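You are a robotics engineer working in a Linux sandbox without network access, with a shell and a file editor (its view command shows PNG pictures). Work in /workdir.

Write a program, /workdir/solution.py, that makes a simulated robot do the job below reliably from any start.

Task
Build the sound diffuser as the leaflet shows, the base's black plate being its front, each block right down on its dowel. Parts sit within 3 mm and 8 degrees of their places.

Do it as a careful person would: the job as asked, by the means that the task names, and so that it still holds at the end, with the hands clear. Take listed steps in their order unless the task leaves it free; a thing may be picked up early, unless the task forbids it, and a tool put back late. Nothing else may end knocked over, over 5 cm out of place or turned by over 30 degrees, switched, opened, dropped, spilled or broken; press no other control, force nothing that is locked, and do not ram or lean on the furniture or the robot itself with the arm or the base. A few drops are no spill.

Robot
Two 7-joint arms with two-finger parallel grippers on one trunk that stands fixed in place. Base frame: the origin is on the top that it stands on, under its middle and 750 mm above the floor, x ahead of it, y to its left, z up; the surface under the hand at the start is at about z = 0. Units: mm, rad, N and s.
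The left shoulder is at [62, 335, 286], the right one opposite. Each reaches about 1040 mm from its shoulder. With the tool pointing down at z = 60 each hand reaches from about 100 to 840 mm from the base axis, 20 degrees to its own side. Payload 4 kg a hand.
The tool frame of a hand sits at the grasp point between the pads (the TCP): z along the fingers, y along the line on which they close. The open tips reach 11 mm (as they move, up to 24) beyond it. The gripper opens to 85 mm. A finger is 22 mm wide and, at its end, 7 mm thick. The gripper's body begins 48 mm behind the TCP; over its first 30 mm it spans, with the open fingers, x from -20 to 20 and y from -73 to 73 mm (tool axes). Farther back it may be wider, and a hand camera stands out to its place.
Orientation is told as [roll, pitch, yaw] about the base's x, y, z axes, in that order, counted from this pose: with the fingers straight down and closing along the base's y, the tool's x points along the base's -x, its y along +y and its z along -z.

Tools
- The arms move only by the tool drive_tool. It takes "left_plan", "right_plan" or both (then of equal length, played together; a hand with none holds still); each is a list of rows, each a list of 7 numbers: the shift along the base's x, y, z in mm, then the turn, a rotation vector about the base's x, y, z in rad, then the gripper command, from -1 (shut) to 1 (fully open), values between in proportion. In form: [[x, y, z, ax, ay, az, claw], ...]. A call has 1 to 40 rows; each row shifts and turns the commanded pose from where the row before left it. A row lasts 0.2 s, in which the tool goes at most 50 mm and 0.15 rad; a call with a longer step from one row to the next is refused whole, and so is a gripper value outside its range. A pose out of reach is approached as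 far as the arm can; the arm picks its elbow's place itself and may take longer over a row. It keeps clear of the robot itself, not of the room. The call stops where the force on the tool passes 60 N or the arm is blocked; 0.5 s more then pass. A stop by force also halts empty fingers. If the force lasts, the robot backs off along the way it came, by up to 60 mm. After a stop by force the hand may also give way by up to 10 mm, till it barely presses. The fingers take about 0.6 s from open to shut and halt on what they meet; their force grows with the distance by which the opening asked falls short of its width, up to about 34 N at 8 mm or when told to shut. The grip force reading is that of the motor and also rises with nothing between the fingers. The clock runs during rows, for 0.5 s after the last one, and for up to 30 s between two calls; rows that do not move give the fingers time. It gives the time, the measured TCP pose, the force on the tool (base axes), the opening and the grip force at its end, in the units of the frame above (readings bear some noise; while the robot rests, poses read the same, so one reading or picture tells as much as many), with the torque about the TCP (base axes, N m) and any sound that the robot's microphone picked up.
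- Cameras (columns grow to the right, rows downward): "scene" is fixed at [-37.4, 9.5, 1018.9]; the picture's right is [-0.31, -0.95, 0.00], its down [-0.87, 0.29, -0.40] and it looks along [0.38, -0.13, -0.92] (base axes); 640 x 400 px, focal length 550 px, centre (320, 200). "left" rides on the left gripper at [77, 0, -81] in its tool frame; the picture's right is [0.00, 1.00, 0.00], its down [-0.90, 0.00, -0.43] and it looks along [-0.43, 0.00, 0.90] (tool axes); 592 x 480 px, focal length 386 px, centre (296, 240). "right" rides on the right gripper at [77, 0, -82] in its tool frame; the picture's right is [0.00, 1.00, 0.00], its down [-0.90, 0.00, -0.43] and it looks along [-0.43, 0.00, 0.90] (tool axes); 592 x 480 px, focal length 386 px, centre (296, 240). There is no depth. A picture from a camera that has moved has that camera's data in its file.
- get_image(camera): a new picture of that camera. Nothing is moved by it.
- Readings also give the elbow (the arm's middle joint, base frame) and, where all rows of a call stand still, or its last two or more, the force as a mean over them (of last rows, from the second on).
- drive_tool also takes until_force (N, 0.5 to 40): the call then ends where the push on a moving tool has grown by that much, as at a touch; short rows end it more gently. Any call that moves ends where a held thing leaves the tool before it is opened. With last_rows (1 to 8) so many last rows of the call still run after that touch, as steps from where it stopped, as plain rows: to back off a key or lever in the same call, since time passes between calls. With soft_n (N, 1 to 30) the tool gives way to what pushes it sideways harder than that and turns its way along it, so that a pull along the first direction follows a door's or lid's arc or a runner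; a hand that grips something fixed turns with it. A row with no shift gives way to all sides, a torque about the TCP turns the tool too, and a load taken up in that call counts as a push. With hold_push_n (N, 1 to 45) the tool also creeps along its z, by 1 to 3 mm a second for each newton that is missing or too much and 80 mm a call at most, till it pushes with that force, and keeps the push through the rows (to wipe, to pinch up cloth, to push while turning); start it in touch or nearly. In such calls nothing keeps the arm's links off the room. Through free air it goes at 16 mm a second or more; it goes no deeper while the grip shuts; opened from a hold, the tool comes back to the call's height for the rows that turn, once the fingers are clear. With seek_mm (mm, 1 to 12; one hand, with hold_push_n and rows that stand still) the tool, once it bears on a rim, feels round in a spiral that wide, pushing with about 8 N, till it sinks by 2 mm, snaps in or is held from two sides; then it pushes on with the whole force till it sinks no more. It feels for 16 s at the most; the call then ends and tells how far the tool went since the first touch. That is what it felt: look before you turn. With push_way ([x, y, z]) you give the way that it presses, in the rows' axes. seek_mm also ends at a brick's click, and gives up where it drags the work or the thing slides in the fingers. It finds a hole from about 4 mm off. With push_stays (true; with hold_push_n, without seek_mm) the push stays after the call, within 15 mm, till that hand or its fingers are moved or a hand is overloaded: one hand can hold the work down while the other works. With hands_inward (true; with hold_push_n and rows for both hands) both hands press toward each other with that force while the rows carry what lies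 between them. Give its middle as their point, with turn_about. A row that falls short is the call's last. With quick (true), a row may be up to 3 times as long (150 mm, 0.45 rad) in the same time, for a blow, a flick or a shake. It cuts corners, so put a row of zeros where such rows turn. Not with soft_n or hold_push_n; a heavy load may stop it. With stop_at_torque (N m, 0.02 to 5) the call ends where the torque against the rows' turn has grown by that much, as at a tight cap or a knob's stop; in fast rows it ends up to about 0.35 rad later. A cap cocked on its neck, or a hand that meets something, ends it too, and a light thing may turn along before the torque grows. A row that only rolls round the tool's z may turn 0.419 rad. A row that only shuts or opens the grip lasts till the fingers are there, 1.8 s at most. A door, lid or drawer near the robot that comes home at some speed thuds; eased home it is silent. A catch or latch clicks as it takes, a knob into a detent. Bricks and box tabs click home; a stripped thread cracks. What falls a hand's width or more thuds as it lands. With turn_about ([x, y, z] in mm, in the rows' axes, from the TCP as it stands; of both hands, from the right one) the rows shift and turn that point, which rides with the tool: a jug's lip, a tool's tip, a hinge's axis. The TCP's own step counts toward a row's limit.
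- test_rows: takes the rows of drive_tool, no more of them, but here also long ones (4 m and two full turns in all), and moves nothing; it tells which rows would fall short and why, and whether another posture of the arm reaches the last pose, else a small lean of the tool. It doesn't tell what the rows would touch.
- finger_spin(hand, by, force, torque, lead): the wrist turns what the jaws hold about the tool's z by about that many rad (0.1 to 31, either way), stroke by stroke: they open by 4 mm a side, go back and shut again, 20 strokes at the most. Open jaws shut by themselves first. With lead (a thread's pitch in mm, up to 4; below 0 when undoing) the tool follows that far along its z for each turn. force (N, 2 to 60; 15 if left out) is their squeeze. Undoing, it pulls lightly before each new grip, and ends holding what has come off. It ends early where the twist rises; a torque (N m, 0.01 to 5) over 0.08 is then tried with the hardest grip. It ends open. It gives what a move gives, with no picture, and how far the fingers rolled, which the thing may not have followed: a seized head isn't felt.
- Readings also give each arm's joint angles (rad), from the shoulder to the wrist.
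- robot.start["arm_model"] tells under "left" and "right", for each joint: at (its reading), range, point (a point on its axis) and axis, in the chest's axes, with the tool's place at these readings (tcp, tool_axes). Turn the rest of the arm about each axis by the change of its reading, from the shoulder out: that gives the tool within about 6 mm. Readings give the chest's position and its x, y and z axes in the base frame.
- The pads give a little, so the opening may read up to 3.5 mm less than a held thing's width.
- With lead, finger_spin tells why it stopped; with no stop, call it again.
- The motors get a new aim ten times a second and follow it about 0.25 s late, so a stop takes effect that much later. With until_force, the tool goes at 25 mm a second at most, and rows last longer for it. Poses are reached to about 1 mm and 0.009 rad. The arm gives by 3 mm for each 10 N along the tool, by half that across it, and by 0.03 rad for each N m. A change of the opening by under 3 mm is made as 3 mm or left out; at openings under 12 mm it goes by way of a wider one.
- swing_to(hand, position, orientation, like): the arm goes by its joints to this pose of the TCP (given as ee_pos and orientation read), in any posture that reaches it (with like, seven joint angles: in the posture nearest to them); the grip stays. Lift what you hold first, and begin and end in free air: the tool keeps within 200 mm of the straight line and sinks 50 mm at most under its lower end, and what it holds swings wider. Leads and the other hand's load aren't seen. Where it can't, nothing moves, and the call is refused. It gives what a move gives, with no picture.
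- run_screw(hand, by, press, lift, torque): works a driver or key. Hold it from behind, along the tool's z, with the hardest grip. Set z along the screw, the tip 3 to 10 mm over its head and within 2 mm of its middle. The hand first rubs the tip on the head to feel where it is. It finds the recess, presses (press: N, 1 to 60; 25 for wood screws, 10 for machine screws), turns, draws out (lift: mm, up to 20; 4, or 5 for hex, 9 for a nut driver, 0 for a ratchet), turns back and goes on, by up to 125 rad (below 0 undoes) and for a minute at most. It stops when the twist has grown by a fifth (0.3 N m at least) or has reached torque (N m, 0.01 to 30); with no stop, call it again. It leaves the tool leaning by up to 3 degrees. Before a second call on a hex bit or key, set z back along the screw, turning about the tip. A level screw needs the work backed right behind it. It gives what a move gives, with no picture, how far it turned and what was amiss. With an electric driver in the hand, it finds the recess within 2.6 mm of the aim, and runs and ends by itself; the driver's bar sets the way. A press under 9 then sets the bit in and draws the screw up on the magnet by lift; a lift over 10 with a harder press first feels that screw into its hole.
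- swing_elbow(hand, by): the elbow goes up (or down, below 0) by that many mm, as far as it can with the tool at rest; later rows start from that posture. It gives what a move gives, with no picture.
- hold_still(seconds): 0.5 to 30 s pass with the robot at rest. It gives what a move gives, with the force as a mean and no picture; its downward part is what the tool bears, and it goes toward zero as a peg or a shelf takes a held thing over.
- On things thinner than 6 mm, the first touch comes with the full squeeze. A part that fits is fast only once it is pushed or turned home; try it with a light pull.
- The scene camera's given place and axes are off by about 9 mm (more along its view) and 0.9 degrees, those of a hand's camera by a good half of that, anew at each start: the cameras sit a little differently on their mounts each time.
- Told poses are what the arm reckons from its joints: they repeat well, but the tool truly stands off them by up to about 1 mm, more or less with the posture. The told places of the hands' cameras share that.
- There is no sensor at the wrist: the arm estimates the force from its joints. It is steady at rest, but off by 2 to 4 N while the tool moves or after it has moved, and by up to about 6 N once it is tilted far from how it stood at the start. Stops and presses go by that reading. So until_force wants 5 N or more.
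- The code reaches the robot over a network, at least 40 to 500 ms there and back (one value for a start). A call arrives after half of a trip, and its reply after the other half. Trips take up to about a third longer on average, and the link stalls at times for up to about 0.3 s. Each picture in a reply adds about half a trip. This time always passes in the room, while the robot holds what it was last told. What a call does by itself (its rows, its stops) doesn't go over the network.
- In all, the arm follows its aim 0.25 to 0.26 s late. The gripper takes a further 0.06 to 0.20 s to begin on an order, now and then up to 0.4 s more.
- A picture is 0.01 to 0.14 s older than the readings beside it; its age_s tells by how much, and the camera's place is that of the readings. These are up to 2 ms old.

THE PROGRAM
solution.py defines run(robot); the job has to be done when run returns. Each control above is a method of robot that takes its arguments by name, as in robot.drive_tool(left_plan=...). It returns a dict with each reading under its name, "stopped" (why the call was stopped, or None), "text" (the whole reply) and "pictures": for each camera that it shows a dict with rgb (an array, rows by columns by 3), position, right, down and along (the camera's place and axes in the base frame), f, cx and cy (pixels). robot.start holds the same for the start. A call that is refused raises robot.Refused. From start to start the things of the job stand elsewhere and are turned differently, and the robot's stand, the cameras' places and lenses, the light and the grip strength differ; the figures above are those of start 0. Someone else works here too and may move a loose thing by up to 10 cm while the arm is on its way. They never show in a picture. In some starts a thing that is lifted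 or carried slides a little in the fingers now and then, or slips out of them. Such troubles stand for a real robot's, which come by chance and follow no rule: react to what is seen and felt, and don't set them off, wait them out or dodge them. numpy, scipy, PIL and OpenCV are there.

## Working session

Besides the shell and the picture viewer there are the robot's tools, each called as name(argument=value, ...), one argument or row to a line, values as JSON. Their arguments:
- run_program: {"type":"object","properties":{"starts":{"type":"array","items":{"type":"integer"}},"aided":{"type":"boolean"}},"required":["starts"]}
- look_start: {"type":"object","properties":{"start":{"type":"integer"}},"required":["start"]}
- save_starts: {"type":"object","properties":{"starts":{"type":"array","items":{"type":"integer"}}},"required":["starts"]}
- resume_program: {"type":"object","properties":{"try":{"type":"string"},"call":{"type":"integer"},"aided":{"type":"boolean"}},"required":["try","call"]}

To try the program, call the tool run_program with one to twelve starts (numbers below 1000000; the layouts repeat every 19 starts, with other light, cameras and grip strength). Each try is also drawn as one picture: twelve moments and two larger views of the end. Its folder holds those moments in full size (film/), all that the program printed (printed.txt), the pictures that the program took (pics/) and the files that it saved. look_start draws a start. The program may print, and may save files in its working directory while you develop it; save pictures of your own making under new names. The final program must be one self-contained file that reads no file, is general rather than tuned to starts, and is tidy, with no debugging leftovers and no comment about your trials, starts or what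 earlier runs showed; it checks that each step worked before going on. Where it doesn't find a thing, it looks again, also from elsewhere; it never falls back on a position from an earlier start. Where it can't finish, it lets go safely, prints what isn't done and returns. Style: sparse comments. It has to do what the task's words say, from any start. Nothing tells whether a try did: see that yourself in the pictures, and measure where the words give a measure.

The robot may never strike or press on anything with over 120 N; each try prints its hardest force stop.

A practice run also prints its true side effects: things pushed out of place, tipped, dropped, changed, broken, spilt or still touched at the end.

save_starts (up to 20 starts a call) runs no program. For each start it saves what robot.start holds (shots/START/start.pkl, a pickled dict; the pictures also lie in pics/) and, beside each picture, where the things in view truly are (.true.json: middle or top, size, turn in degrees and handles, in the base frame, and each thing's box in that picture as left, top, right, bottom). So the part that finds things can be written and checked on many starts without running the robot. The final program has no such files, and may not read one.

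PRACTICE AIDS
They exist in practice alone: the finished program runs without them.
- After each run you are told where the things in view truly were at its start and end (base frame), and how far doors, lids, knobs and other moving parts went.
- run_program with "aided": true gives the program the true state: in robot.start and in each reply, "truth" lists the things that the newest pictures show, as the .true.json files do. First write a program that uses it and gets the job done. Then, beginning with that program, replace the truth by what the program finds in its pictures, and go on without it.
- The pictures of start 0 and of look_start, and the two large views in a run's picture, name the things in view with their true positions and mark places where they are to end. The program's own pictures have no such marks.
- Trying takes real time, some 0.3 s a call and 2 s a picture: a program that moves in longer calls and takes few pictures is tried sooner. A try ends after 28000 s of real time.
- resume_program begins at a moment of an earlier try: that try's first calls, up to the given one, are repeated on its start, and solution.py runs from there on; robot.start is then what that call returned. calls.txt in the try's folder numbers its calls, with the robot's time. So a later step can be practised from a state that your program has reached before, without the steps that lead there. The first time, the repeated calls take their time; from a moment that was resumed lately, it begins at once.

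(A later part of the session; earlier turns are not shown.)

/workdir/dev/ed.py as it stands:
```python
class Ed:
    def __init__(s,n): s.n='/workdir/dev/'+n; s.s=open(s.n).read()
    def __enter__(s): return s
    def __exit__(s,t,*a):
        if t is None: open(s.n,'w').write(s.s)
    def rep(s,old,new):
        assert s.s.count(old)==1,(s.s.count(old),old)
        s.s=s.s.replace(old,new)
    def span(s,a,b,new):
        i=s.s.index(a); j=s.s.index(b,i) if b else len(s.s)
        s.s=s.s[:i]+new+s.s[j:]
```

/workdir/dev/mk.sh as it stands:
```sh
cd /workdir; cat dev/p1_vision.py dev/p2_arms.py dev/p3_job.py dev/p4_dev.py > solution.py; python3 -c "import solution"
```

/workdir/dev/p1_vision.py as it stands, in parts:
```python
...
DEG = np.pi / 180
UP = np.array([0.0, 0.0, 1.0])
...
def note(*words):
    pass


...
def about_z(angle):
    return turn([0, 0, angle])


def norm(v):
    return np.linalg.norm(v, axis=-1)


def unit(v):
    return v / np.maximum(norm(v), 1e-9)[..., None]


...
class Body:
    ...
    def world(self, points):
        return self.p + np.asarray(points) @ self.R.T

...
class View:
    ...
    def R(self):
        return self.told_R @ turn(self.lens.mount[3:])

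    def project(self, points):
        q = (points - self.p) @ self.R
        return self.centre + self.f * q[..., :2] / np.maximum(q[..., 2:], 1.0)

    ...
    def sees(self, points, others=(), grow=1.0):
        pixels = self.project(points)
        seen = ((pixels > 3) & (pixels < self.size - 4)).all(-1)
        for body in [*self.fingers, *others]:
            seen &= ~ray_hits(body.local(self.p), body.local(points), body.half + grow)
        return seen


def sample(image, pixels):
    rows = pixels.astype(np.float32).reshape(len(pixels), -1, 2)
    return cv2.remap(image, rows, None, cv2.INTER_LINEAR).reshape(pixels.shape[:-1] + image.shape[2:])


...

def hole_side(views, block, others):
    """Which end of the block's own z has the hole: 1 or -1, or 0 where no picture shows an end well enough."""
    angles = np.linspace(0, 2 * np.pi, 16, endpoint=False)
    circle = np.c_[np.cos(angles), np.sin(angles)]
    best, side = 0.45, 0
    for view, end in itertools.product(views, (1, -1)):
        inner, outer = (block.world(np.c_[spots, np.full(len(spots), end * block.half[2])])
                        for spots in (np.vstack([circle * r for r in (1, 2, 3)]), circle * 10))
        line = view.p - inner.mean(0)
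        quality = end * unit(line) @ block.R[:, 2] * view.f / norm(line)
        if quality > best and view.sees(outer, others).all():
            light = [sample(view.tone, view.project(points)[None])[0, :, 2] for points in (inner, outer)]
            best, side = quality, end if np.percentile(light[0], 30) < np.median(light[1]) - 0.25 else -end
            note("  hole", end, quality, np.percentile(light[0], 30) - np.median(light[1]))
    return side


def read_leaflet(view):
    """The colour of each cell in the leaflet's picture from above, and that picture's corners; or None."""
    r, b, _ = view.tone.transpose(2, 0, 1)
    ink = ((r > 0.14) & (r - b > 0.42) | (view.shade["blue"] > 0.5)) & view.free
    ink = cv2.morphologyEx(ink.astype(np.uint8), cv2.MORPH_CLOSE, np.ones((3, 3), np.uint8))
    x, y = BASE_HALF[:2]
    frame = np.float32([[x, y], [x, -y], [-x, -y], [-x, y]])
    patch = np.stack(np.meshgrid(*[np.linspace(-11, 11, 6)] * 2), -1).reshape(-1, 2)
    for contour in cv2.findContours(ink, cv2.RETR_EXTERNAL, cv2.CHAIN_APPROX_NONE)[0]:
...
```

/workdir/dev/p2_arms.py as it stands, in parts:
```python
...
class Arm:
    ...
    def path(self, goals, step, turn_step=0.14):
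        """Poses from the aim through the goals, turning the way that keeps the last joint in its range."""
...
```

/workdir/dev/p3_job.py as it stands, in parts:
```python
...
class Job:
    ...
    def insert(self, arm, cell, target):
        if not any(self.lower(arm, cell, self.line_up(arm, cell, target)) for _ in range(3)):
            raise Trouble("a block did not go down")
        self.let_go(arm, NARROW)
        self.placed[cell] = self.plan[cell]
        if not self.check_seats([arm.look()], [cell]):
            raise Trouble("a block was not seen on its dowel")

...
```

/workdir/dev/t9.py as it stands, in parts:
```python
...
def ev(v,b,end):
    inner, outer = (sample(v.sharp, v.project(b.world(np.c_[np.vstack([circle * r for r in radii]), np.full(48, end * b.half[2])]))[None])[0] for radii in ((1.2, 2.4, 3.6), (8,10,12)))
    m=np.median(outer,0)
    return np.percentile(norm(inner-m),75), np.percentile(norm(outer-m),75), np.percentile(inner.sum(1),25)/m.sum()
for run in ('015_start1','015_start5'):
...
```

```bash
cd /workdir && python3 - <<'E'
import sys; sys.path.insert(0,'dev')
from ed import Ed
with Ed('p1_vision.py') as e:
    e.span("def hole_side(","def read_leaflet(",'''def rings(*radii):
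    return np.vstack([about_z(angle)[:, 0] * r for r in radii for angle in np.arange(12) * np.pi / 6])


def end_darkness(views, block, end, others):
    """The brightness of an end's middle over that of its border, in the best view of it; None where there is none."""
    face, best, ratio = end * block.half[2] * UP, 0.45, None
    for view in views:
        line = view.p - block.world(face)
        quality = end * unit(line) @ block.R[:, 2] * view.f / norm(line)
        if quality > best and view.sees(block.world(face + rings(10)), others).all():
            middles = np.vstack([np.zeros(3), rings(3)])[:, None]
            inner, outer = (sample(view.sharp, view.project(block.world(face + middles + spots))).sum(2)
                            for spots in (rings(1.2, 2.4, 3.6), rings(8, 10)))
            best, ratio = quality, (np.percentile(inner, 35, axis=1) / np.percentile(outer, 35, axis=1)).min()
    note("  hole", end, best, ratio)
    return ratio


def hole_side(views, block, others):
    """Which end of the block's own z has the hole: 1 or -1, or 0 where no picture shows an end well enough."""
    ends = [end_darkness(views, block, end, others) for end in (1, -1)]
    if not any(ends):
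        return 0
    doubtful = 0.78 if block.lean < 45 * DEG else 0.88
    return 1 if (ends[0] or doubtful) < (ends[1] or doubtful) else -1


''')
s=open('dev/t9.py').read()
s=s.replace("    return np.percentile(norm(inner-m),75), np.percentile(norm(outer-m),75), np.percentile(inner.sum(1),25)/m.sum()","    return 1/(end_darkness([v],b,end,[]) or 1),-1,(end_darkness([v],b,end,[]) or 1)")
open('dev/t9.py','w').write(s)
E
sh dev/mk.sh; python3 dev/t9.py
```

```text
white      [ 0.99 -1.    1.01] 0.99
white      [ 0.98 -1.    1.02] 0.98
white HOLE [ 1.73 -1.    0.58] 1.73
red      [ 1.04 -1.    0.96] 1.04
red      [ 1.02 -1.    0.98] 1.02
red HOLE [ 1.25 -1.    0.8 ] 1.25
blue      [ 1.03 -1.    0.97] 1.03
blue HOLE [ 1.52 -1.    0.66] 1.52
blue      [ 1.03 -1.    0.98] 1.03
blue HOLE [ 1.5  -1.    0.67] 1.5
red      [ 1.03 -1.    0.97] 1.03
red      [ 1.03 -1.    0.97] 1.03
blue      [ 1. -1.  1.] 1.0
blue HOLE [ 1.02 -1.    0.98] 1.02
blue      [ 0.99 -1.    1.01] 0.99
blue HOLE [ 1.03 -1.    0.97] 1.03
318 12
plain [ 1.04  1.04 -1.    0.96] ('012_start5', 172, 'blue')
plain [ 1.04  1.04 -1.    0.96] ('014_start14', 63, 'yellow')
plain [ 1.05  1.05 -1.    0.95] ('014_start5', 249, 'blue')
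plain [ 1.05  1.05 -1.    0.95] ('012_start14', 2, 'yellow')
plain [ 1.05  1.05 -1.    0.95] ('012_start5', 191, 'blue')
plain [ 1.07  1.07 -1.    0.93] ('014_start14', 235, 'blue')
hole [ 1.61  1.61 -1.    0.62] ('014_start5', 361, 'blue')
hole [ 1.61  1.61 -1.    0.62] ('014_start5', 495, 'blue')
hole [ 1.62  1.62 -1.    0.62] ('014_start5', 635, 'blue')
hole [ 1.63  1.63 -1.    0.61] ('014_start5', 562, 'blue')
hole [ 1.66  1.66 -1.    0.6 ] ('014_start5', 428, 'blue')
hole [ 1.78  1.78 -1.    0.56] ('014_start5', 296, 'blue')
[1.02 1.03 1.05] [0.93 0.95 0.98]
```

```bash
cd /workdir && ls . dev && wc -l dev/p*.py && cat dev/p1_vision.py
```

```text
.:
dev
pics
runs
shots
solution.py
start0

dev:
a1.py
a2.py
ba0.py
col.py
ed.py
elb.py
exp_reach.py
geo.py
geo2.py
l_a.png
l_b.png
lib0.py
lib1.py
m_a.png
m_b.png
m_c.png
m_d.png
mk.sh
mont.py
old011.py
p1_vision.py
p2_arms.py
p3_job.py
p4_dev.py
pics.py
replay.py
shade.py
sights.pkl
sum.py
t1.py
t2.py
t3.py
t4.py
t5.py
t6.py
t7.py
t8.py
t9.py
tones.pkl
tones.py
tri.py
v.png
vis0.py
  589 dev/p1_vision.py
  264 dev/p2_arms.py
  555 dev/p3_job.py
   57 dev/p4_dev.py
   11 dev/pics.py
 1476 total
"""Builds the sound diffuser: reads the leaflet, then sets each block down on its dowel."""
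import collections
import contextlib
import functools
import itertools

import cv2
import numpy as np
from scipy.spatial.transform import Rotation

DEG = np.pi / 180
UP = np.array([0.0, 0.0, 1.0])
TOOL_DOWN = np.diag([-1.0, 1.0, -1.0])

# The parts, in mm. The base's x runs from its front to its back.
HEIGHTS = {"white": 32.0, "yellow": 56.0, "red": 80.0, "blue": 104.0}
SIDE, PITCH, ROWS, COLUMNS = 38.0, 40.0, 3, 4
BASE_HALF = np.array([74.0, 94.0, 17.0])
FLOOR_Z, RIM_Z, DOWEL_Z, TRAY_Z = 28.0, 34.0, 42.0, 4.0
CELLS = list(itertools.product(range(ROWS), range(COLUMNS)))
TABLE_SPOTS = np.array(list(itertools.product(range(150, 400, 12), range(-400, 401, 12), [0.0])))

RNG = np.random.default_rng(0)


class Trouble(Exception):
    pass


def note(*words):
    pass


# ---------------------------------------------------------------- geometry

def turn(vector):
    return Rotation.from_rotvec(vector).as_matrix()


def turn_of(matrix):
    return Rotation.from_matrix(matrix).as_rotvec()


def about_z(angle):
    return turn([0, 0, angle])


def norm(v):
    return np.linalg.norm(v, axis=-1)


def unit(v):
    return v / np.maximum(norm(v), 1e-9)[..., None]


def wrap(angle, period=2 * np.pi):
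    return (angle + period / 2) % period - period / 2


def ray_hits(origin, target, half):
    """Whether lines from origin to target cross a box; both are in the box's own axes."""
    way = target - origin
    way = np.where(np.abs(way) < 1e-9, 1e-9, way)
    a, b = (-half - origin) / way, (half - origin) / way
    enter, leave = np.minimum(a, b).max(-1), np.maximum(a, b).min(-1)
    return (enter < leave) & (enter < 1) & (leave > 0)


def skin(half, step):
    """Points all over a box's surface."""
    axes = [np.linspace(-h, h, int(np.ceil(2 * h / step)) + 1) for h in half]
    grid = np.stack(np.meshgrid(*axes), -1).reshape(-1, 3)
    return grid[(np.abs(grid) > np.asarray(half) - 1e-6).any(1)]


class Body:
    """A box with its middle p, axes R and half sizes."""

    def __init__(self, p, R, half, colour=None):
        self.p, self.R, self.half = np.array(p, float), np.array(R, float), np.array(half, float)
        self.colour = colour

    def at(self, p, R):
        return Body(p, R, self.half, self.colour)

    def world(self, points):
        return self.p + np.asarray(points) @ self.R.T

    def local(self, points):
        return (points - self.p) @ self.R

    def corners(self):
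        return self.world(skin(self.half, 1e6))

    def distance(self, points):
        beyond = np.abs(self.local(points)) - self.half
        return norm(np.maximum(beyond, 0)) + np.minimum(beyond.max(-1), 0)

    @property
    def top(self):
        return self.p[2] + np.abs(self.R[2]) @ self.half

    @property
    def bottom(self):
        return 2 * self.p[2] - self.top

    @property
    def yaw(self):
        return np.arctan2(self.R[1, 0], self.R[0, 0])

    @property
    def lean(self):
        return np.arccos(min(1.0, abs(self.R[2, 2])))


def block_half(colour):
    return np.array([SIDE, SIDE, HEIGHTS[colour]]) / 2


def seat(base, cell, colour):
    """The block as it sits on its dowel. Row 0 is the back one, column 0 the left one."""
    x, y = (1 - cell[0]) * PITCH, (1.5 - cell[1]) * PITCH
    z = FLOOR_Z + HEIGHTS[colour] / 2 - BASE_HALF[2]
    return Body(base.world([x, y, z]), base.R, block_half(colour), colour)


def tip_reach(width):
    """How far the finger tips stand beyond the TCP at this opening."""
    return np.sqrt(57.0 ** 2 - (width / 2 - 5.9) ** 2) - 32.7


def finger_parts(width):
    """Boxes (low corner, high corner) round both fingers, in the tool's axes."""
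    tip, w = tip_reach(width), width / 2
    one = [((-11, w, tip - 38), (11, w + 8, tip)),
           ((-13, w + 6, tip - 50), (13, w + 15, tip - 19)),
           ((-20, w - 6, tip - 58), (20, w + 24, tip - 43)),
           ((-20, 0, -100), (20, max(63, w + 31), tip - 57))]
    return [(np.multiply(lo, (1, s, 1)), np.multiply(hi, (1, s, 1))) for lo, hi in one for s in (-1, 1)]


def bodies_of(parts, p, R):
    return [Body(p + R @ (np.add(lo, hi) / 2), R, np.abs(np.subtract(hi, lo)) / 2) for lo, hi in parts]


# ---------------------------------------------------------------- pictures

class Lens:
    """What is known of one hand camera: how it sits off its told place, and how the table looks to it."""

    def __init__(self):
        self.mount = np.zeros(6)
        self.table = None


def rise(value, low, high):
    return np.clip((value - low) / (high - low), 0, 1)


class View:
    def __init__(self, picture, lens, tool, width):
        rgb = picture["rgb"].astype(np.float32)
        self.sharp = np.sqrt(cv2.GaussianBlur(rgb, (0, 0), 0.7) + 12) * 22
        self.size = np.array(rgb.shape[1::-1])
        self.f, self.centre = picture["f"], np.array([picture["cx"], picture["cy"]]) - 0.5
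        self.told_p = np.array(picture["position"], float)
        axes = np.array([picture["right"], picture["down"], picture["along"]]).T
        self.told_R = Rotation.from_matrix(axes).as_matrix()
        self.lens, self.tool = lens, tool
        self.fingers = bodies_of(finger_parts(width), *tool)
        self.free = ~self.cover(self.fingers, 2.0)
        self.sort_colours(np.log(cv2.GaussianBlur(rgb, (0, 0), 1.2) + 4))

    def sort_colours(self, log):
        """Rates each pixel for each colour, against the table's colour so that the cast drops out."""
        tone = np.dstack([log[..., 0] - log[..., 1], log[..., 2] - log[..., 1], log[..., 1]])
        if self.lens.table is None:
            some = sample(tone, self.project(TABLE_SPOTS[self.sees(TABLE_SPOTS)])[None])[0]
            some = some[some[:, 0] <= np.median(some[:, 0])]
            alike = norm(some[:, None, :2] - some[:, :2]) < 0.035
            self.lens.table = np.median(some[alike[alike.sum(1).argmax()]], 0)
        some, table = tone[::4, ::4][self.free[::4, ::4]], self.lens.table
        near = norm(some[:, :2] - table[:2]) < 0.05
        if near.mean() > 0.04:
            table = np.median(some[near], 0)
        self.tone = (tone - table).astype(np.float32)
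        r, b, light = self.tone.transpose(2, 0, 1)
        red = rise(r + 0.45 * b, 0.3, 0.42) * rise(r, 0.36, 0.48)
        warm = rise(r, 0.07, 0.13) * (1 - red)
        yellow = rise(-b - 0.15 * np.maximum(0.3 - light, 0), 0.26, 0.38)
        pale = rise(b - 0.3 * r, -0.11, -0.05)
        grey = rise(b - r, -0.06, 0.0) * rise(-light, -0.35, -0.1)
        self.shade = {
            "red": red,
            "blue": rise(b - r, 0.2, 0.32) * rise(b, 0.18, 0.28),
            "yellow": warm * yellow * rise(r, 0.18, 0.26),
            "wood": warm * (1 - yellow) * (1 - pale) * rise(light, -0.9, -0.6),
            "white": warm * pale * (1 - grey) * rise(light, -0.8, -0.5) * rise(-r, -0.36, -0.28),
        }

    @property
    def p(self):
        return self.told_p + self.told_R @ self.lens.mount[:3]

    @property
    def R(self):
        return self.told_R @ turn(self.lens.mount[3:])

    def project(self, points):
        q = (points - self.p) @ self.R
        return self.centre + self.f * q[..., :2] / np.maximum(q[..., 2:], 1.0)

    def on_level(self, pixels, z):
        ray = np.c_[(pixels - self.centre) / self.f, np.ones(len(pixels))] @ self.R.T
        return self.p + ray * ((z - self.p[2]) / np.minimum(ray[:, 2], -0.05))[:, None]

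    def cover(self, bodies, grow=0.0):
        mask = np.zeros(self.size[::-1], np.uint8)
        for body in bodies:
            outline = np.clip(self.project(body.world(skin(body.half + grow, 1e6))), -5000, 5000)
            cv2.fillConvexPoly(mask, cv2.convexHull(np.round(outline).astype(np.int32)), 1)
        return mask > 0

    def sees(self, points, others=(), grow=1.0):
        pixels = self.project(points)
        seen = ((pixels > 3) & (pixels < self.size - 4)).all(-1)
        for body in [*self.fingers, *others]:
            seen &= ~ray_hits(body.local(self.p), body.local(points), body.half + grow)
        return seen


def sample(image, pixels):
    rows = pixels.astype(np.float32).reshape(len(pixels), -1, 2)
    return cv2.remap(image, rows, None, cv2.INTER_LINEAR).reshape(pixels.shape[:-1] + image.shape[2:])


# ---------------------------------------------------------------- rough poses from colours

def colour_maps(view, colour, others):
    """Evidence from -1 to 1 that a pixel lies within, and outside, a thing of this colour."""
    mine = view.shade[colour]
    blocks = sum(view.shade[c] for c in HEIGHTS if c not in (colour, "white"))
    blocks = blocks + view.shade["white"] * view.cover([o for o in others if o.colour == "white"], 2)
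    known = view.free & ~view.cover([o for o in others if o.colour == colour], 1.5)
    within = np.minimum(2 * mine - 1 + blocks, 1) * known
    outside = (1 - 2 * mine) * known
    return [cv2.GaussianBlur(m.astype(np.float32), (0, 0), 1.5) for m in (within, outside)]


def colour_search(views, body, p, R, spread, others, rounds):
    """Improves a crowd of poses until the box's outline matches the colour."""
    maps = [colour_maps(view, body.colour, others) for view in views]
    step = body.half.min() * 1.3 if body.colour != "wood" else 35
    inner = skin(body.half - 2.5, step)
    outer = skin(body.half + 2.5, step * 0.8)
    outer = outer[(np.abs(outer) > body.half + 2.4).sum(1) > 1]
    for k in range(rounds + 1):
        score = np.zeros(len(p))
        Rt = R.transpose(0, 2, 1)
        inner_points, outer_points = p[:, None] + inner @ Rt, p[:, None] + outer @ Rt
        for view, (within, outside) in zip(views, maps):
            ring = ~ray_hits((view.p - p)[:, None] @ R, outer, body.half + 1)
            clear = (sample(outside, view.project(outer_points)) * ring).sum(1) / np.maximum(ring.sum(1), 1)
            filled = sample(within, view.project(inner_points)).mean(1)
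            score += np.where(filled > 0, filled * (1 + clear) / 2, filled)
        best = np.argsort(-score)[:12]
        if k == rounds:
            return body.at(p[best[0]], R[best[0]]), score[best[0]]
        parents = np.repeat(best, 25)
        nudge = RNG.normal(size=(len(parents), 6)) * spread * 0.6 ** k
        nudge[::25] = 0
        p, R = p[parents] + nudge[:, :3], turn(nudge[:, 3:]) @ R[parents]


# ---------------------------------------------------------------- exact poses from edges

def edge_points(start, end, face_a, face_b, depth_a, depth_b):
    """Rows of: point, direction, the normals of both faces that meet there, and their depths."""
    start, end = np.array(start, float), np.array(end, float)
    count = max(1, int(norm(end - start) / 4.5) - 1)
    return [np.r_[start + (end - start) * (i + 1) / (count + 1), unit(end - start), face_a, face_b, depth_a, depth_b]
            for i in range(count)]


def block_edges(half):
    rows, eye = [], np.eye(3)
    for along, a, b in ((0, 1, 2), (1, 2, 0), (2, 0, 1)):
        for sa, sb in itertools.product((-1, 1), repeat=2):
            middle = (eye[a] * sa + eye[b] * sb) * (half - 0.15)
            rows += edge_points(middle - eye[along] * half, middle + eye[along] * half,
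                                eye[a] * sa, eye[b] * sb, 2 * half[b], 2 * half[a])
    return np.array(rows)


def base_edges():
    x, y, z = BASE_HALF
    ix, iy, plate = x - 11.7, y - 11.7, 45.0
    rows = edge_points((x, -y, z), (x, y, z), UP, (1, 0, 0), 12, 34)
    rows += edge_points((ix, -iy, z), (ix, iy, z), UP, (-1, 0, 0), 12, 6)
    rows += edge_points((-x - 1.6, -plate, z + 1), (-x - 1.6, plate, z + 1), UP, (-1, 0, 0), 12, 30)
    rows += edge_points((-x + 10.8, -plate, z + 1), (-x + 10.8, plate, z + 1), UP, (1, 0, 0), 12, 1)
    for s in (-1, 1):
        rows += edge_points((-x, s * y, z), (x, s * y, z), UP, (0, s, 0), 12, 34)
        rows += edge_points((-ix, s * iy, z), (ix, s * iy, z), UP, (0, -s, 0), 12, 6)
        rows += edge_points((-x, s * plate, z), (-x, s * y, z), UP, (-1, 0, 0), 12, 34)
        rows += edge_points((-ix, s * plate, z), (-ix, s * iy, z), UP, (1, 0, 0), 12, 6)
    return np.array(rows)


EDGES = {"wood": base_edges(), **{colour: block_edges(block_half(colour)) for colour in HEIGHTS}}


class Marks:
    """Where one view shows a body's edges, looked for within reach (mm) of where they are expected."""

    def __init__(self, view, body, others, reach):
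        edges = EDGES[body.colour]
        eye = body.local(view.p) - edges[:, :3]
        scale = view.f / norm(eye)
        widths = np.stack([(unit(eye) * edges[:, 6 + 3 * i:9 + 3 * i]).sum(1) * edges[:, 12 + i] for i in (0, 1)]) * scale
        keep = (widths.max(0) > 1) & view.sees(body.world(edges[:, :3]), others, 1.5)
        self.view, self.points = view, edges[keep, :3]
        self.weight = np.where(((widths > 0.3) & (widths < 4)).any(0), 0.25, 1.0)[keep]
        self.pixels, self.normal, self.strength = np.zeros((0, 2)), np.zeros((0, 2)), np.zeros(0)
        if keep.any():
            self.look(body, edges[keep, 3:6], np.maximum(reach * scale[keep], 1.5))

    def look(self, body, direction, reach):
        pixels = self.view.project(body.world(self.points))
        along = unit(self.view.project(body.world(self.points + direction)) - pixels)
        self.normal = along[:, ::-1] * [1, -1]
        steps = np.arange(-np.ceil(reach.max()) - 2, np.ceil(reach.max()) + 2.1, 0.5)
        grid = (pixels[:, None, None] + steps[:, None, None] * self.normal[:, None, None]
                + np.linspace(-3, 3, 5)[:, None] * along[:, None, None])
        profile = sample(self.view.sharp, np.clip(grid, 0, self.view.size - 1)).mean(2)
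        slope, steps = norm(profile[:, 3:] - profile[:, :-3]) / 1.5, (steps[3:] + steps[:-3]) / 2
        before, here, after = slope[:, :-2], slope[:, 1:-1], slope[:, 2:]
        off = steps[1:-1] / reach[:, None]
        merit = np.sqrt(here) * np.exp(-0.6 * off ** 2) * ((here >= before) & (here > after) & (np.abs(off) < 1.2))
        pick = np.arange(len(pixels)), merit.argmax(1)
        shift = 0.25 * (before - after)[pick] / np.minimum((before - 2 * here + after)[pick], -1e-6)
        self.pixels = pixels + (steps[1:-1][pick[1]] + np.clip(shift, -0.25, 0.25))[:, None] * self.normal
        self.strength = here[pick] * (merit[pick] > 0)

    def misses(self, body):
        return ((self.pixels - self.view.project(body.world(self.points))) * self.normal).sum(1)


def solve(marks, body, start, spread, axes, tolerance, lens=None):
    """Robust least squares for the body's pose, held near start by spread; with a lens, for its mount too."""
    mount_spread = np.array([4, 4, 7, 0.008, 0.008, 0.008]) if lens else np.full(6, 1e-9)
    spread = np.r_[np.maximum(spread, 1e-9), mount_spread]
    for _ in range(5):
        rows, misses, weights = [], [], []
        for m in marks:
            view, points = m.view, body.world(m.points)
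            q = (points - view.p) @ view.R
            slope = np.c_[m.normal, -(m.normal * q[:, :2]).sum(1) / q[:, 2]] * view.f / q[:, 2:]
            pull = slope @ view.R.T
            rows.append(np.c_[pull @ axes, np.cross(points - body.p, pull) @ axes, -slope, np.cross(slope, q)])
            misses.append(m.misses(body))
            weights.append(m.weight * rise(m.strength, 1.0, 6.0) / (1 + (misses[-1] / tolerance) ** 2) ** 2)
        rows, misses, weights = np.vstack(rows) * spread, np.concatenate(misses), np.concatenate(weights)
        gone = np.r_[(body.p - start.p) @ axes, turn_of(body.R @ start.R.T) @ axes, lens.mount if lens else np.zeros(6)]
        weighted = rows.T * weights
        step = np.linalg.solve(weighted @ rows + np.eye(12), weighted @ misses - gone / spread) * spread
        body = body.at(body.p + axes @ step[:3], turn(axes @ step[3:6]) @ body.R)
        if lens:
            lens.mount += step[6:]
    return body


def edge_fit(views, body, spread, others, axes=np.eye(3), reach=3.0):
    """The body's pose fitted to its edges, and the share of them that the pictures bear out."""
    start = body
    for k, tolerance in enumerate((6.0, 3.0, 1.8, 1.2)):
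        marks = [Marks(view, body, others, reach * 0.6 ** k) for view in views]
        body = solve(marks, body, start, spread, axes, tolerance)
    met = np.concatenate([(np.abs(m.misses(body)) < 1.2) & (m.strength > 2.0) for m in marks])
    weight = np.concatenate([m.weight for m in marks])
    return body, (met * weight).sum() / max(weight.sum(), 12), marks


def colour_share(views, body, others):
    """The share of the body's visible surface that shows its colour; glare makes the pale ones look like wood."""
    points = skin(body.half, 6.0)
    points = points[(np.abs(points) > body.half - 1).sum(1) == 1]
    normals = np.sign(points) * (np.abs(points) > body.half - 1)
    found = total = 0.0
    for view in views:
        facing = np.maximum((unit(body.local(view.p) - points) * normals).sum(1), 0) * view.sees(body.world(points), others)
        shade = view.shade[body.colour] + view.shade["wood"] * (body.colour in ("white", "yellow")) / 2
        found += facing @ sample(shade, view.project(body.world(points))[None])[0]
        total += facing.sum()
    return found / max(total, 5.0)


def spread_of(shift=0.0, height=0.0, lean=0.0, yaw=0.0):
    return np.array([shift, shift, height, lean * DEG, lean * DEG, yaw * DEG])


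# ---------------------------------------------------------------- finding things

IN_HAND = np.array([3.0, 0.8, 3.0, 0.3 * DEG, 4 * DEG, 0.3 * DEG])


def patches(view, colour, others, least):
    """Pixels of each patch of this colour that no known thing explains; least is an area in mm2."""
    mask = (view.shade[colour] > 0.5) & view.free & ~view.cover([o for o in others if o.colour == colour], 3)
    mask = cv2.morphologyEx(mask.astype(np.uint8), cv2.MORPH_OPEN, np.ones((5, 5), np.uint8))
    count, labels, stats, middles = cv2.connectedComponentsWithStats(mask)
    for i in 1 + np.argsort(norm(middles[1:] - view.centre)):
        middle = view.on_level(middles[i:i + 1], 40)[0]
        area = stats[i, cv2.CC_STAT_AREA] * (((middle - view.p) @ view.R[:, 2]) / view.f) ** 2
        printed = any(o.colour == "paper" and o.distance(middle) < 0 for o in others)
        if area > least and 40 < middle[0] < 720 and abs(middle[1]) < 640 and not printed:
            yield np.argwhere(labels == i)[:, ::-1], area


def find_base(view, others=()):
    """The base as one view shows it, with the marks of its edges."""
    for pixels, _ in sorted(patches(view, "wood", [], 1200), key=lambda patch: -patch[1])[:3]:
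        p = view.on_level(pixels[RNG.integers(len(pixels), size=1500)], RIM_Z)
        p += (p.mean(0) - p) * RNG.uniform(0, 1, (len(p), 1)) + RNG.normal(size=p.shape) * [15, 15, 0]
        p[:, 2] = BASE_HALF[2]
        R = turn(RNG.uniform(0, np.pi, (len(p), 1)) * UP)
        shape = Body(p[0], R[0], BASE_HALF, "wood")
        rough, _ = colour_search([view], shape, p, R, spread_of(10, 5, 0, 8), others, rounds=6)
        plates = [rough.world([[s * 69, y, BASE_HALF[2]] for y in range(-36, 37, 8)]) for s in (-1, 1)]
        dark = [(sample(view.tone, view.project(q)[None])[0, :, 2] < -0.4) & view.sees(q) for q in plates]
        if max(dark[0].mean(), dark[1].mean()) < 0.4:
            continue
        if dark[1].mean() > dark[0].mean():
            rough.R = about_z(np.pi) @ rough.R
        base, support, marks = edge_fit([view], rough, spread_of(5, 6, 0.7, 3), others, reach=5)
        if support > 0.65 and len(marks[0].points) > 60:
            return base, marks[0]
    return None


def borne_out(views, body, spread, others, reach=3.0):
    """The body refitted, and how well edges and colour agree with it, from 0 to 1."""
    body, support, marks = edge_fit(views, body, spread, others, reach=reach)
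    if len(views) > 1:
        alone = [edge_fit([view], body, spread_of(1.5, 0.5, 0.1, 1), others)[1] for view in views]
        support = max(support, np.average(alone, weights=[m.weight.sum() + 0.01 for m in marks]))
    return body, support * min(1.0, colour_share(views, body, others) / 0.55)


def resting_poses(view, pixels, shape, supports, upright):
    """A crowd of poses in which a block could rest behind these pixels."""
    count = 500 if upright else 4000
    tipped = RNG.choice([0, np.pi / 2], count) + RNG.normal(size=count) * RNG.choice([0, 0, 0.5], count)
    rolled = RNG.uniform(0, np.pi / 2, count) * RNG.choice([0, 0, 0, 1], count)
    R = turn(RNG.uniform(0, 2 * np.pi, (count, 1)) * UP)
    if not upright:
        R = R @ turn(tipped[:, None] * [1, 0, 0]) @ turn(rolled[:, None] * UP)
    spots = pixels[RNG.integers(len(pixels), size=count)].astype(float)
    spots += (pixels.mean(0) - spots) * RNG.uniform(0, 0 if upright else 1, (count, 1))
    return view.on_level(spots, RNG.choice(supports, count) + np.abs(R[:, 2]) @ shape.half), R


def settled(views, block, spread, others):
    """The best edge fit of a block; one that is nearly a cube is tried all three ways round."""
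    ways = [np.eye(3)] + ([np.roll(np.eye(3), k, 1) for k in (1, 2)] if abs(2 * block.half[2] - SIDE) < 10 else [])
    fits = [borne_out(views, block.at(block.p, block.R @ way), spread, others, reach=4) for way in ways]
    return max(fits, key=lambda fit: fit[1])


def find_blocks(views, colour, others, upright):
    """Blocks of this colour, one by one, apart from the known things."""
    known, shape = list(others), Body(np.zeros(3), np.eye(3), block_half(colour), colour)
    rough = spread_of(4, 1, 0, 12) if upright else spread_of(5, 5, 10, 12)
    fine = spread_of(3, 1, 0.3, 6) if upright else spread_of(3, 3, 4, 5)
    for view in views:
        tried = []
        for _ in range(8):
            fresh = [pixels for pixels, area in patches(view, colour, known, 750 if upright else 450)
                     if area < 30000 and not any(np.array_equal(pixels[0], t) for t in tried)]
            if not fresh:
                break
            place = view.on_level(fresh[0].mean(0)[None], 40)[0]
            props = [] if upright else [0, *(max(o.top, DOWEL_Z) for o in known if o.distance(place) < 45)]
            p, R = resting_poses(view, fresh[0], shape, [TRAY_Z, *props], upright)
            near = [v for v in views if v.sees(p[:40]).mean() > 0.5] or [view]
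            block, score = colour_search(near, shape, p, R, rough, known, rounds=5 if upright else 8)
            block, merit = settled(near, block, fine, known) if score > 0.3 else (block, 0)
            note("  candidate", upright, block, score, merit, len(near))
            if merit > (0.7 if upright else 0.6) and -6 < block.bottom < (11 if upright else 140):
                known.append(block)
                yield block
            else:
                tried.append(fresh[0][0])


def find_held(view, guess, others):
    """The block between the fingers, which may have slid or swung there, and the share of its edges that show."""
    p, R = view.tool
    pads, fits = p + 12 * R[:, 2], []
    for swing, drop in itertools.product((0, 6, -6, 14, -14, 24, -24), (0, 4, 8, 12, 16, 20, 24, -4)):
        swung = turn(R[:, 1] * swing * DEG)
        start = guess.at(pads + swung @ (guess.p - drop * UP - pads), swung @ guess.R)
        block, support, _ = edge_fit([view], start, IN_HAND, others, R)
        fits.append((support - norm(block.p - guess.p) / 300 - norm(turn_of(block.R @ guess.R.T)) / 3, block, support))
        if fits[-1][0] > 0.92:
            break
    return max(fits, key=lambda fit: fit[0])[1:]


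def rings(*radii):
    return np.vstack([about_z(angle)[:, 0] * r for r in radii for angle in np.arange(12) * np.pi / 6])


def end_darkness(views, block, end, others):
    """The brightness of an end's middle over that of its border, in the best view of it; None where there is none."""
    face, best, ratio = end * block.half[2] * UP, 0.45, None
    for view in views:
        line = view.p - block.world(face)
        quality = end * unit(line) @ block.R[:, 2] * view.f / norm(line)
        if quality > best and view.sees(block.world(face + rings(10)), others).all():
            middles = np.vstack([np.zeros(3), rings(3)])[:, None]
            inner, outer = (sample(view.sharp, view.project(block.world(face + middles + spots))).sum(2)
                            for spots in (rings(1.2, 2.4, 3.6), rings(8, 10)))
            best, ratio = quality, (np.percentile(inner, 35, axis=1) / np.percentile(outer, 35, axis=1)).min()
    note("  hole", end, best, ratio)
    return ratio


def hole_side(views, block, others):
    """Which end of the block's own z has the hole: 1 or -1, or 0 where no picture shows an end well enough."""
    ends = [end_darkness(views, block, end, others) for end in (1, -1)]
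    if not any(ends):
        return 0
    doubtful = 0.78 if block.lean < 45 * DEG else 0.88
    return 1 if (ends[0] or doubtful) < (ends[1] or doubtful) else -1


def read_leaflet(view):
    """The colour of each cell in the leaflet's picture from above, and that picture's corners; or None."""
    r, b, _ = view.tone.transpose(2, 0, 1)
    ink = ((r > 0.14) & (r - b > 0.42) | (view.shade["blue"] > 0.5)) & view.free
    ink = cv2.morphologyEx(ink.astype(np.uint8), cv2.MORPH_CLOSE, np.ones((3, 3), np.uint8))
    x, y = BASE_HALF[:2]
    frame = np.float32([[x, y], [x, -y], [-x, -y], [-x, y]])
    patch = np.stack(np.meshgrid(*[np.linspace(-11, 11, 6)] * 2), -1).reshape(-1, 2)
    for contour in cv2.findContours(ink, cv2.RETR_EXTERNAL, cv2.CHAIN_APPROX_NONE)[0]:
        hull = cv2.convexHull(contour)
        if cv2.contourArea(hull) < 3000 or len(hull) < 5:
            continue
        quad = cv2.approxPolyN(hull, 4).reshape(4, 2).astype(np.float32)
        if cv2.contourArea(hull) < 0.94 * cv2.contourArea(quad):
            continue
        if cv2.contourArea(quad, oriented=True) < 0:
            quad = quad[::-1]
        for k in range(4):
            warp = cv2.getPerspectiveTransform(frame, np.roll(quad, k, 0))

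            def tones(points):
                return sample(view.tone, cv2.perspectiveTransform(np.float32(points)[None], warp))[0]

            plate = [np.median(tones([[s * 69, v] for v in range(-35, 36, 7)])[:, 2]) for s in (-1, 1)]
            if plate[0] > plate[1] - 0.6:
                continue
            cells = {cell: tones(patch + [(1 - cell[0]) * PITCH, (1.5 - cell[1]) * PITCH]) for cell in CELLS}
            if max(np.std(t, 0).max() for t in cells.values()) > 0.12:
                continue
            plan = {cell: printed_colour(*np.median(t, 0)[:2]) for cell, t in cells.items()}
            if all(list(plan.values()).count(colour) == len(CELLS) // len(HEIGHTS) for colour in HEIGHTS):
                return plan, np.roll(quad, k, 0)
    return None


def leaflet_body(views, quads):
    """A box whose face is the leaflet, from the corners of its picture in two views."""
    cameras = [np.c_[view.R.T, -view.R.T @ view.p] for view in views]
    points = cv2.triangulatePoints(*cameras, *(((quad - view.centre) / view.f).T for view, quad in zip(views, quads)))
    corners = (points[:3] / points[3]).T
    left = unit(np.array([1, -1, -1, 1]) @ corners * [1, 1, 0])
    out = unit(np.cross(np.array([1, 1, -1, -1]) @ corners, left))
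    return Body(corners.mean(0) + 120 * left - 100 * out, np.c_[np.cross(left, out), left, out], [280, 230, 100], "paper")


def printed_colour(r, b):
    if b - r > 0.22:
        return "blue"
    if r + 0.45 * b > 0.45:
        return "red"
    return "yellow" if b < -0.4 else "white"
```

```bash
cd /workdir && cat dev/p2_arms.py
```

```text
# ---------------------------------------------------------------- the arms

UPPER_ARM, FOREARM, WRIST = 420.8, 314.4, 310.0
HAND_PARTS = [((-40, -40, -300), (40, 40, -70)), ((40, -15, -117), (98, 15, -73)),
              ((-62, -20, -112), (-35, 20, -73)), ((30, -47, -177), (82, 47, -138))]
MAST = Body([0, 0, 65], np.eye(3), [80, 35, 65])
PARKING, CRUISE = np.array([355.0, 485.0, 325.0]), 175.0
OPEN, READY, NARROW, SHUT = 85.0, 58.0, 46.0, 0.0


def pose_at(p, yaw, tilt=0.0):
    """A tool pose. At yaw 0 the camera is on the robot's side; tilt leans the tool about its closing line."""
    return np.array(p, float), about_z(yaw) @ turn([0, tilt, 0]) @ TOOL_DOWN


def heading(R):
    return np.arctan2(-R[0, 1], R[1, 1])


def slant(pose):
    return np.arccos(np.clip(-pose[1][2, 2], -1, 1))


def at_height(pose, z):
    return np.array([pose[0][0], pose[0][1], z]), pose[1]


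def raised(pose, by):
    return pose[0] + by * UP, pose[1]


def held_as(block, tool):
    """The block in the tool's axes."""
    return block.at((block.p - tool[0]) @ tool[1], tool[1].T @ block.R)


def carried(held, tool):
    return held.at(tool[0] + tool[1] @ held.p, tool[1] @ held.R)


def tool_for(held, block):
    """The tool pose that brings a held block to this pose."""
    R = block.R @ held.R.T
    return block.p - R @ held.p, R


@functools.lru_cache(None)
def hand_skin(width):
    parts = bodies_of(finger_parts(width) + HAND_PARTS, np.zeros(3), np.eye(3))
    return np.vstack([part.world(skin(part.half, 5.0 if part.p[2] > -40 else 14.0)) for part in parts])


def clearance(tool, width, things, floor=0.0):
    """The least distance from the hand to the floor and to these things."""
    points = tool[0] + hand_skin(width) @ tool[1].T
    least = points[:, 2].min() - floor
    for thing in [*things, MAST]:
        near = points[points[:, 2] < thing.top + 12]
        if len(near) and thing.distance(tool[0]) < 220:
            least = min(least, thing.distance(near).min())
    return least


def headroom(poses, shape, things, margin):
    """The TCP height from which on a shape (points in the tool's axes) passes over everything along the poses."""
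    points = np.vstack([p * [1, 1, 0] + shape @ R.T for p, R in poses])
    need = RIM_Z / 2 - points[:, 2].min()
    for thing in [*things, MAST]:
        flat = about_z(thing.yaw)[:, :2]
        over = (np.abs((points - thing.p) @ flat) < np.abs(flat.T @ thing.R) @ thing.half + margin).all(1)
        if over.any():
            need = max(need, max(thing.top, DOWEL_Z) - points[over, 2].min())
    return need


class Link:
    """The robot with its latest readings."""

    def __init__(self, robot):
        self.robot, self.readings = robot, dict(robot.start)

    def call(self, name, **arguments):
        try:
            reply = getattr(self.robot, name)(**arguments)
        except self.robot.Refused as refusal:
            raise Trouble(f"{name} was refused: {refusal}") from refusal
        self.readings.update(reply)
        return reply


class Arm:
    """One arm. Its aim is the commanded pose, from which the rows are counted."""

    def __init__(self, link, name):
        self.link, self.name = link, name
        self.side = 1 if name == "left" else -1
        self.shoulder = np.array([60.0, 330.0 * self.side, 286.0])
        self.lens = Lens()
        self.aim, self.opening = self.pose, OPEN
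        self.held, self.parked = None, False

    def reading(self, what):
        return np.array(self.link.readings[f"{self.name}_{what}"], float)

    @property
    def pose(self):
        return self.reading("ee_pos"), Rotation.from_euler("xyz", self.reading("orientation")).as_matrix() @ TOOL_DOWN

    @property
    def width(self):
        return float(self.reading("gripper_width"))

    def easy_yaw(self, pose):
        """The yaw at which the last joint stands in the middle of its range."""
        line = self.line_to(pose)
        return np.pi + np.arctan2(line[1], line[0])

    def twist(self, pose):
        return wrap(heading(pose[1]) - self.easy_yaw(pose))

    def line_to(self, pose):
        """From the shoulder to the wrist."""
        return pose[0] - WRIST * pose[1][:, 2] - self.shoulder

    def upper_arm(self, pose):
        """From the shoulder to the elbow at its highest."""
        span, way = norm(self.line_to(pose)), unit(self.line_to(pose))
        along = min((UPPER_ARM ** 2 - FOREARM ** 2 + span ** 2) / (2 * span), UPPER_ARM)
        return along * way + np.sqrt(UPPER_ARM ** 2 - along ** 2) * unit(UP - way * way[2])

    def stoop(self, pose):
        """How far the upper arm leans toward the wrist. Below 0 the elbow tends to swing out."""
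        return self.upper_arm(pose)[:2] @ unit(self.line_to(pose)[:2]) / UPPER_ARM

    def reaches(self, pose, spare=0.0):
        """Whether the arm takes this pose with its elbow up, its joints off their limits and clear of the other arm."""
        (p, R), line = pose, self.line_to(pose)
        wrist = self.shoulder + line
        if not 258 < norm(line) < 718 or norm(line[:2]) < 170 + spare or abs(self.twist(pose)) > 135 * DEG:
            return False
        other = np.array([self.shoulder[:2], PARKING[:2] * [1, self.side]]) * [1, -1]
        if norm(wrist[:2] - other).min() < 135 + spare or norm((p + R @ [90, 0, -120])[:2] - other).min() < 100 + spare:
            return False
        if wrist[0] > 300 + 0.55 * wrist[2] or wrist[0] < 120 or abs(wrist[1]) > 500:
            return False
        forearm = unit(line - self.upper_arm(pose))
        bend = unit(np.cross(forearm, R[:, 2]))
        return 0.25 < np.arccos(forearm @ R[:, 2]) < 1.9 and bend @ unit(np.cross(UP, line)) > 0.3

    def path(self, goals, step, turn_step=0.14):
        """Poses from the aim through the goals, turning the way that keeps the last joint in its range."""
        poses = [self.aim]
        guess = self.easy_yaw(self.aim) - self.side * self.reading("joint angles")[6]
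        yaw = guess + wrap(heading(self.aim[1]) - guess)
        for p, R in goals:
            start, start_R = poses[-1]
            easy = self.easy_yaw((p, R))
            next_yaw = yaw + wrap(heading(R) - yaw)
            if abs(next_yaw - yaw) > 0.3 or abs(next_yaw - easy) > 160 * DEG:
                next_yaw = easy + wrap(heading(R) - easy)
            lean = about_z(-yaw) @ start_R
            swing = turn_of(about_z(-next_yaw) @ R @ lean.T)
            count = int(np.ceil(max(norm(p - start) / step, (abs(next_yaw - yaw) + norm(swing)) / turn_step, 1)))
            for s in np.arange(1, count + 1) / count:
                poses.append((start + (p - start) * s, about_z(yaw + (next_yaw - yaw) * s) @ turn(swing * s) @ lean))
            yaw = next_yaw
        return poses

    def plan(self, poses):
        claw = float(np.interp(self.opening, [SHUT, OPEN], [-1, 1]))
        rows = [[*(b[0] - a[0]).tolist(), *turn_of(b[1] @ a[1].T).tolist(), claw] for a, b in zip(poses, poses[1:])]
        return {f"{self.name}_plan": rows}

    def can_go(self, *goals):
        poses = self.path(goals, 150, 0.6)[:41]
        return not any("fall short" in key for key in self.link.call("test_rows", **self.plan(poses)))

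    def tuck_elbow(self):
        """Turns the shoulder back to the front, with the tool staying in its place."""
        p, R = self.aim
        joints, line = self.reading("joint angles"), self.line_to(self.aim)
        if abs(joints[0]) > 0.55 and p[2] > CRUISE - 10 and not self.held:
            joints[[0, 1, 2, 4]] = 0.1, self.stoop(self.aim), 0.1 + self.side * np.arctan2(line[1], line[0]), 0
            orientation = Rotation.from_matrix(R @ TOOL_DOWN).as_euler("xyz")
            with contextlib.suppress(Trouble):
                self.link.call("swing_to", hand=self.name, position=p.tolist(), orientation=orientation.tolist(),
                               like=joints.tolist())
                note("tucked", self.name, self.pose[0] - p, self.reading("joint angles"))

    def drive(self, poses, **options):
        self.parked = False
        stopped = self.link.call("drive_tool", **self.plan(poses), **options)["stopped"]
        if self.held and self.width < SIDE - 5:
            self.aim, self.held = self.pose, None
            raise Trouble("a block slipped out of the fingers")
        return stopped

    def go(self, *goals, step=45.0):
        poses = self.path(goals, step)
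        while len(poses) > 1:
            stoops = np.array([self.stoop(pose) for pose in poses[:41]])
            if stoops[0] < 0.08 and stoops.min() < min(stoops[0], 0) - 0.02:
                self.tuck_elbow()
            count = np.argmax(stoops < min(stoops[0] - 0.09, 0.08)) if stoops.min() < -0.02 else 0
            part, poses = poses[:(count or 40) + 1], poses[count or 40:]
            stopped = self.drive(part)
            p, R = self.pose
            if stopped or norm(p - part[-1][0]) > 8 or norm(turn_of(R @ part[-1][1].T)) > 0.06:
                self.back_off(part)
                raise Trouble(f"the {self.name} arm stopped: {stopped or 'it fell short'}")
            self.aim = part[-1]

    def back_off(self, poses):
        """Returns a little along the way on which the arm was stopped."""
        p, R = self.aim = self.pose
        got = np.argmin([norm(q - p) + 200 * norm(turn_of(Q @ R.T)) for q, Q in poses])
        self.drive(self.path([poses[max(0, got - 3)]], 30.0)[:41])
        self.aim = self.pose

    def touch(self, point, force=7.0):
        """Goes gently and straight to a point; tells whether it met something on the way."""
        start, R = self.aim
        way = unit(point - start)
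        stopped = self.drive(self.path([(point, R)], 5.0 + norm(point - start) / 40), until_force=force)
        self.aim = (start + way * ((self.pose[0] - start) @ way) if stopped else point), R
        return bool(stopped)

    def feel_in(self):
        """Presses down and feels round for the hole."""
        self.drive([self.aim] * 4, hold_push_n=10.0, seek_mm=4.0, push_way=[0, 0, -1])
        self.aim = self.pose
        self.go(raised(self.aim, 3))

    def grip(self, opening):
        self.opening, self.held = opening, None
        self.drive([self.aim] * 2)

    def look(self):
        picture = self.link.call("get_image", camera=self.name)["pictures"][self.name]
        return View(picture, self.lens, self.pose, self.width)


def grasps(block, tilts, tight):
    """Tool poses that pinch the block across its width, each with a cost."""
    end = block.half[2] - SIDE / 2
    upright = block.lean < 45 * DEG
    places = [end * np.sign(block.R[2, 2])] if upright else [0.0] if end < 5 else [end, 0.0, -end]
    for closing in (*block.R.T[:2], *-block.R.T[:2]):
        if abs(closing[2]) > 0.6:
            continue
        for tilt, along, aside in itertools.product(tilts, places, (0, -6, 6) if tight else (0,)):
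            z = turn(closing * tilt * DEG) @ downward(closing)
            R = np.c_[np.cross(closing, z), closing, z]
            for back in (-12, 0, 5) if tight else (-12, 0):
                reach = tip_reach(SIDE) + 7 * abs(np.sin(tilt * DEG)) + back
                cost = abs(tilt) / 4 + abs(aside) / 2 + max(back / 2, back / 8) + (along != end) / 2
                yield cost, (block.world([0, 0, along]) + aside * R[:, 0] - reach * z, R)


def downward(closing):
    """The steepest way down between pads that close along this line."""
    return unit(closing * closing[2] - UP)
```

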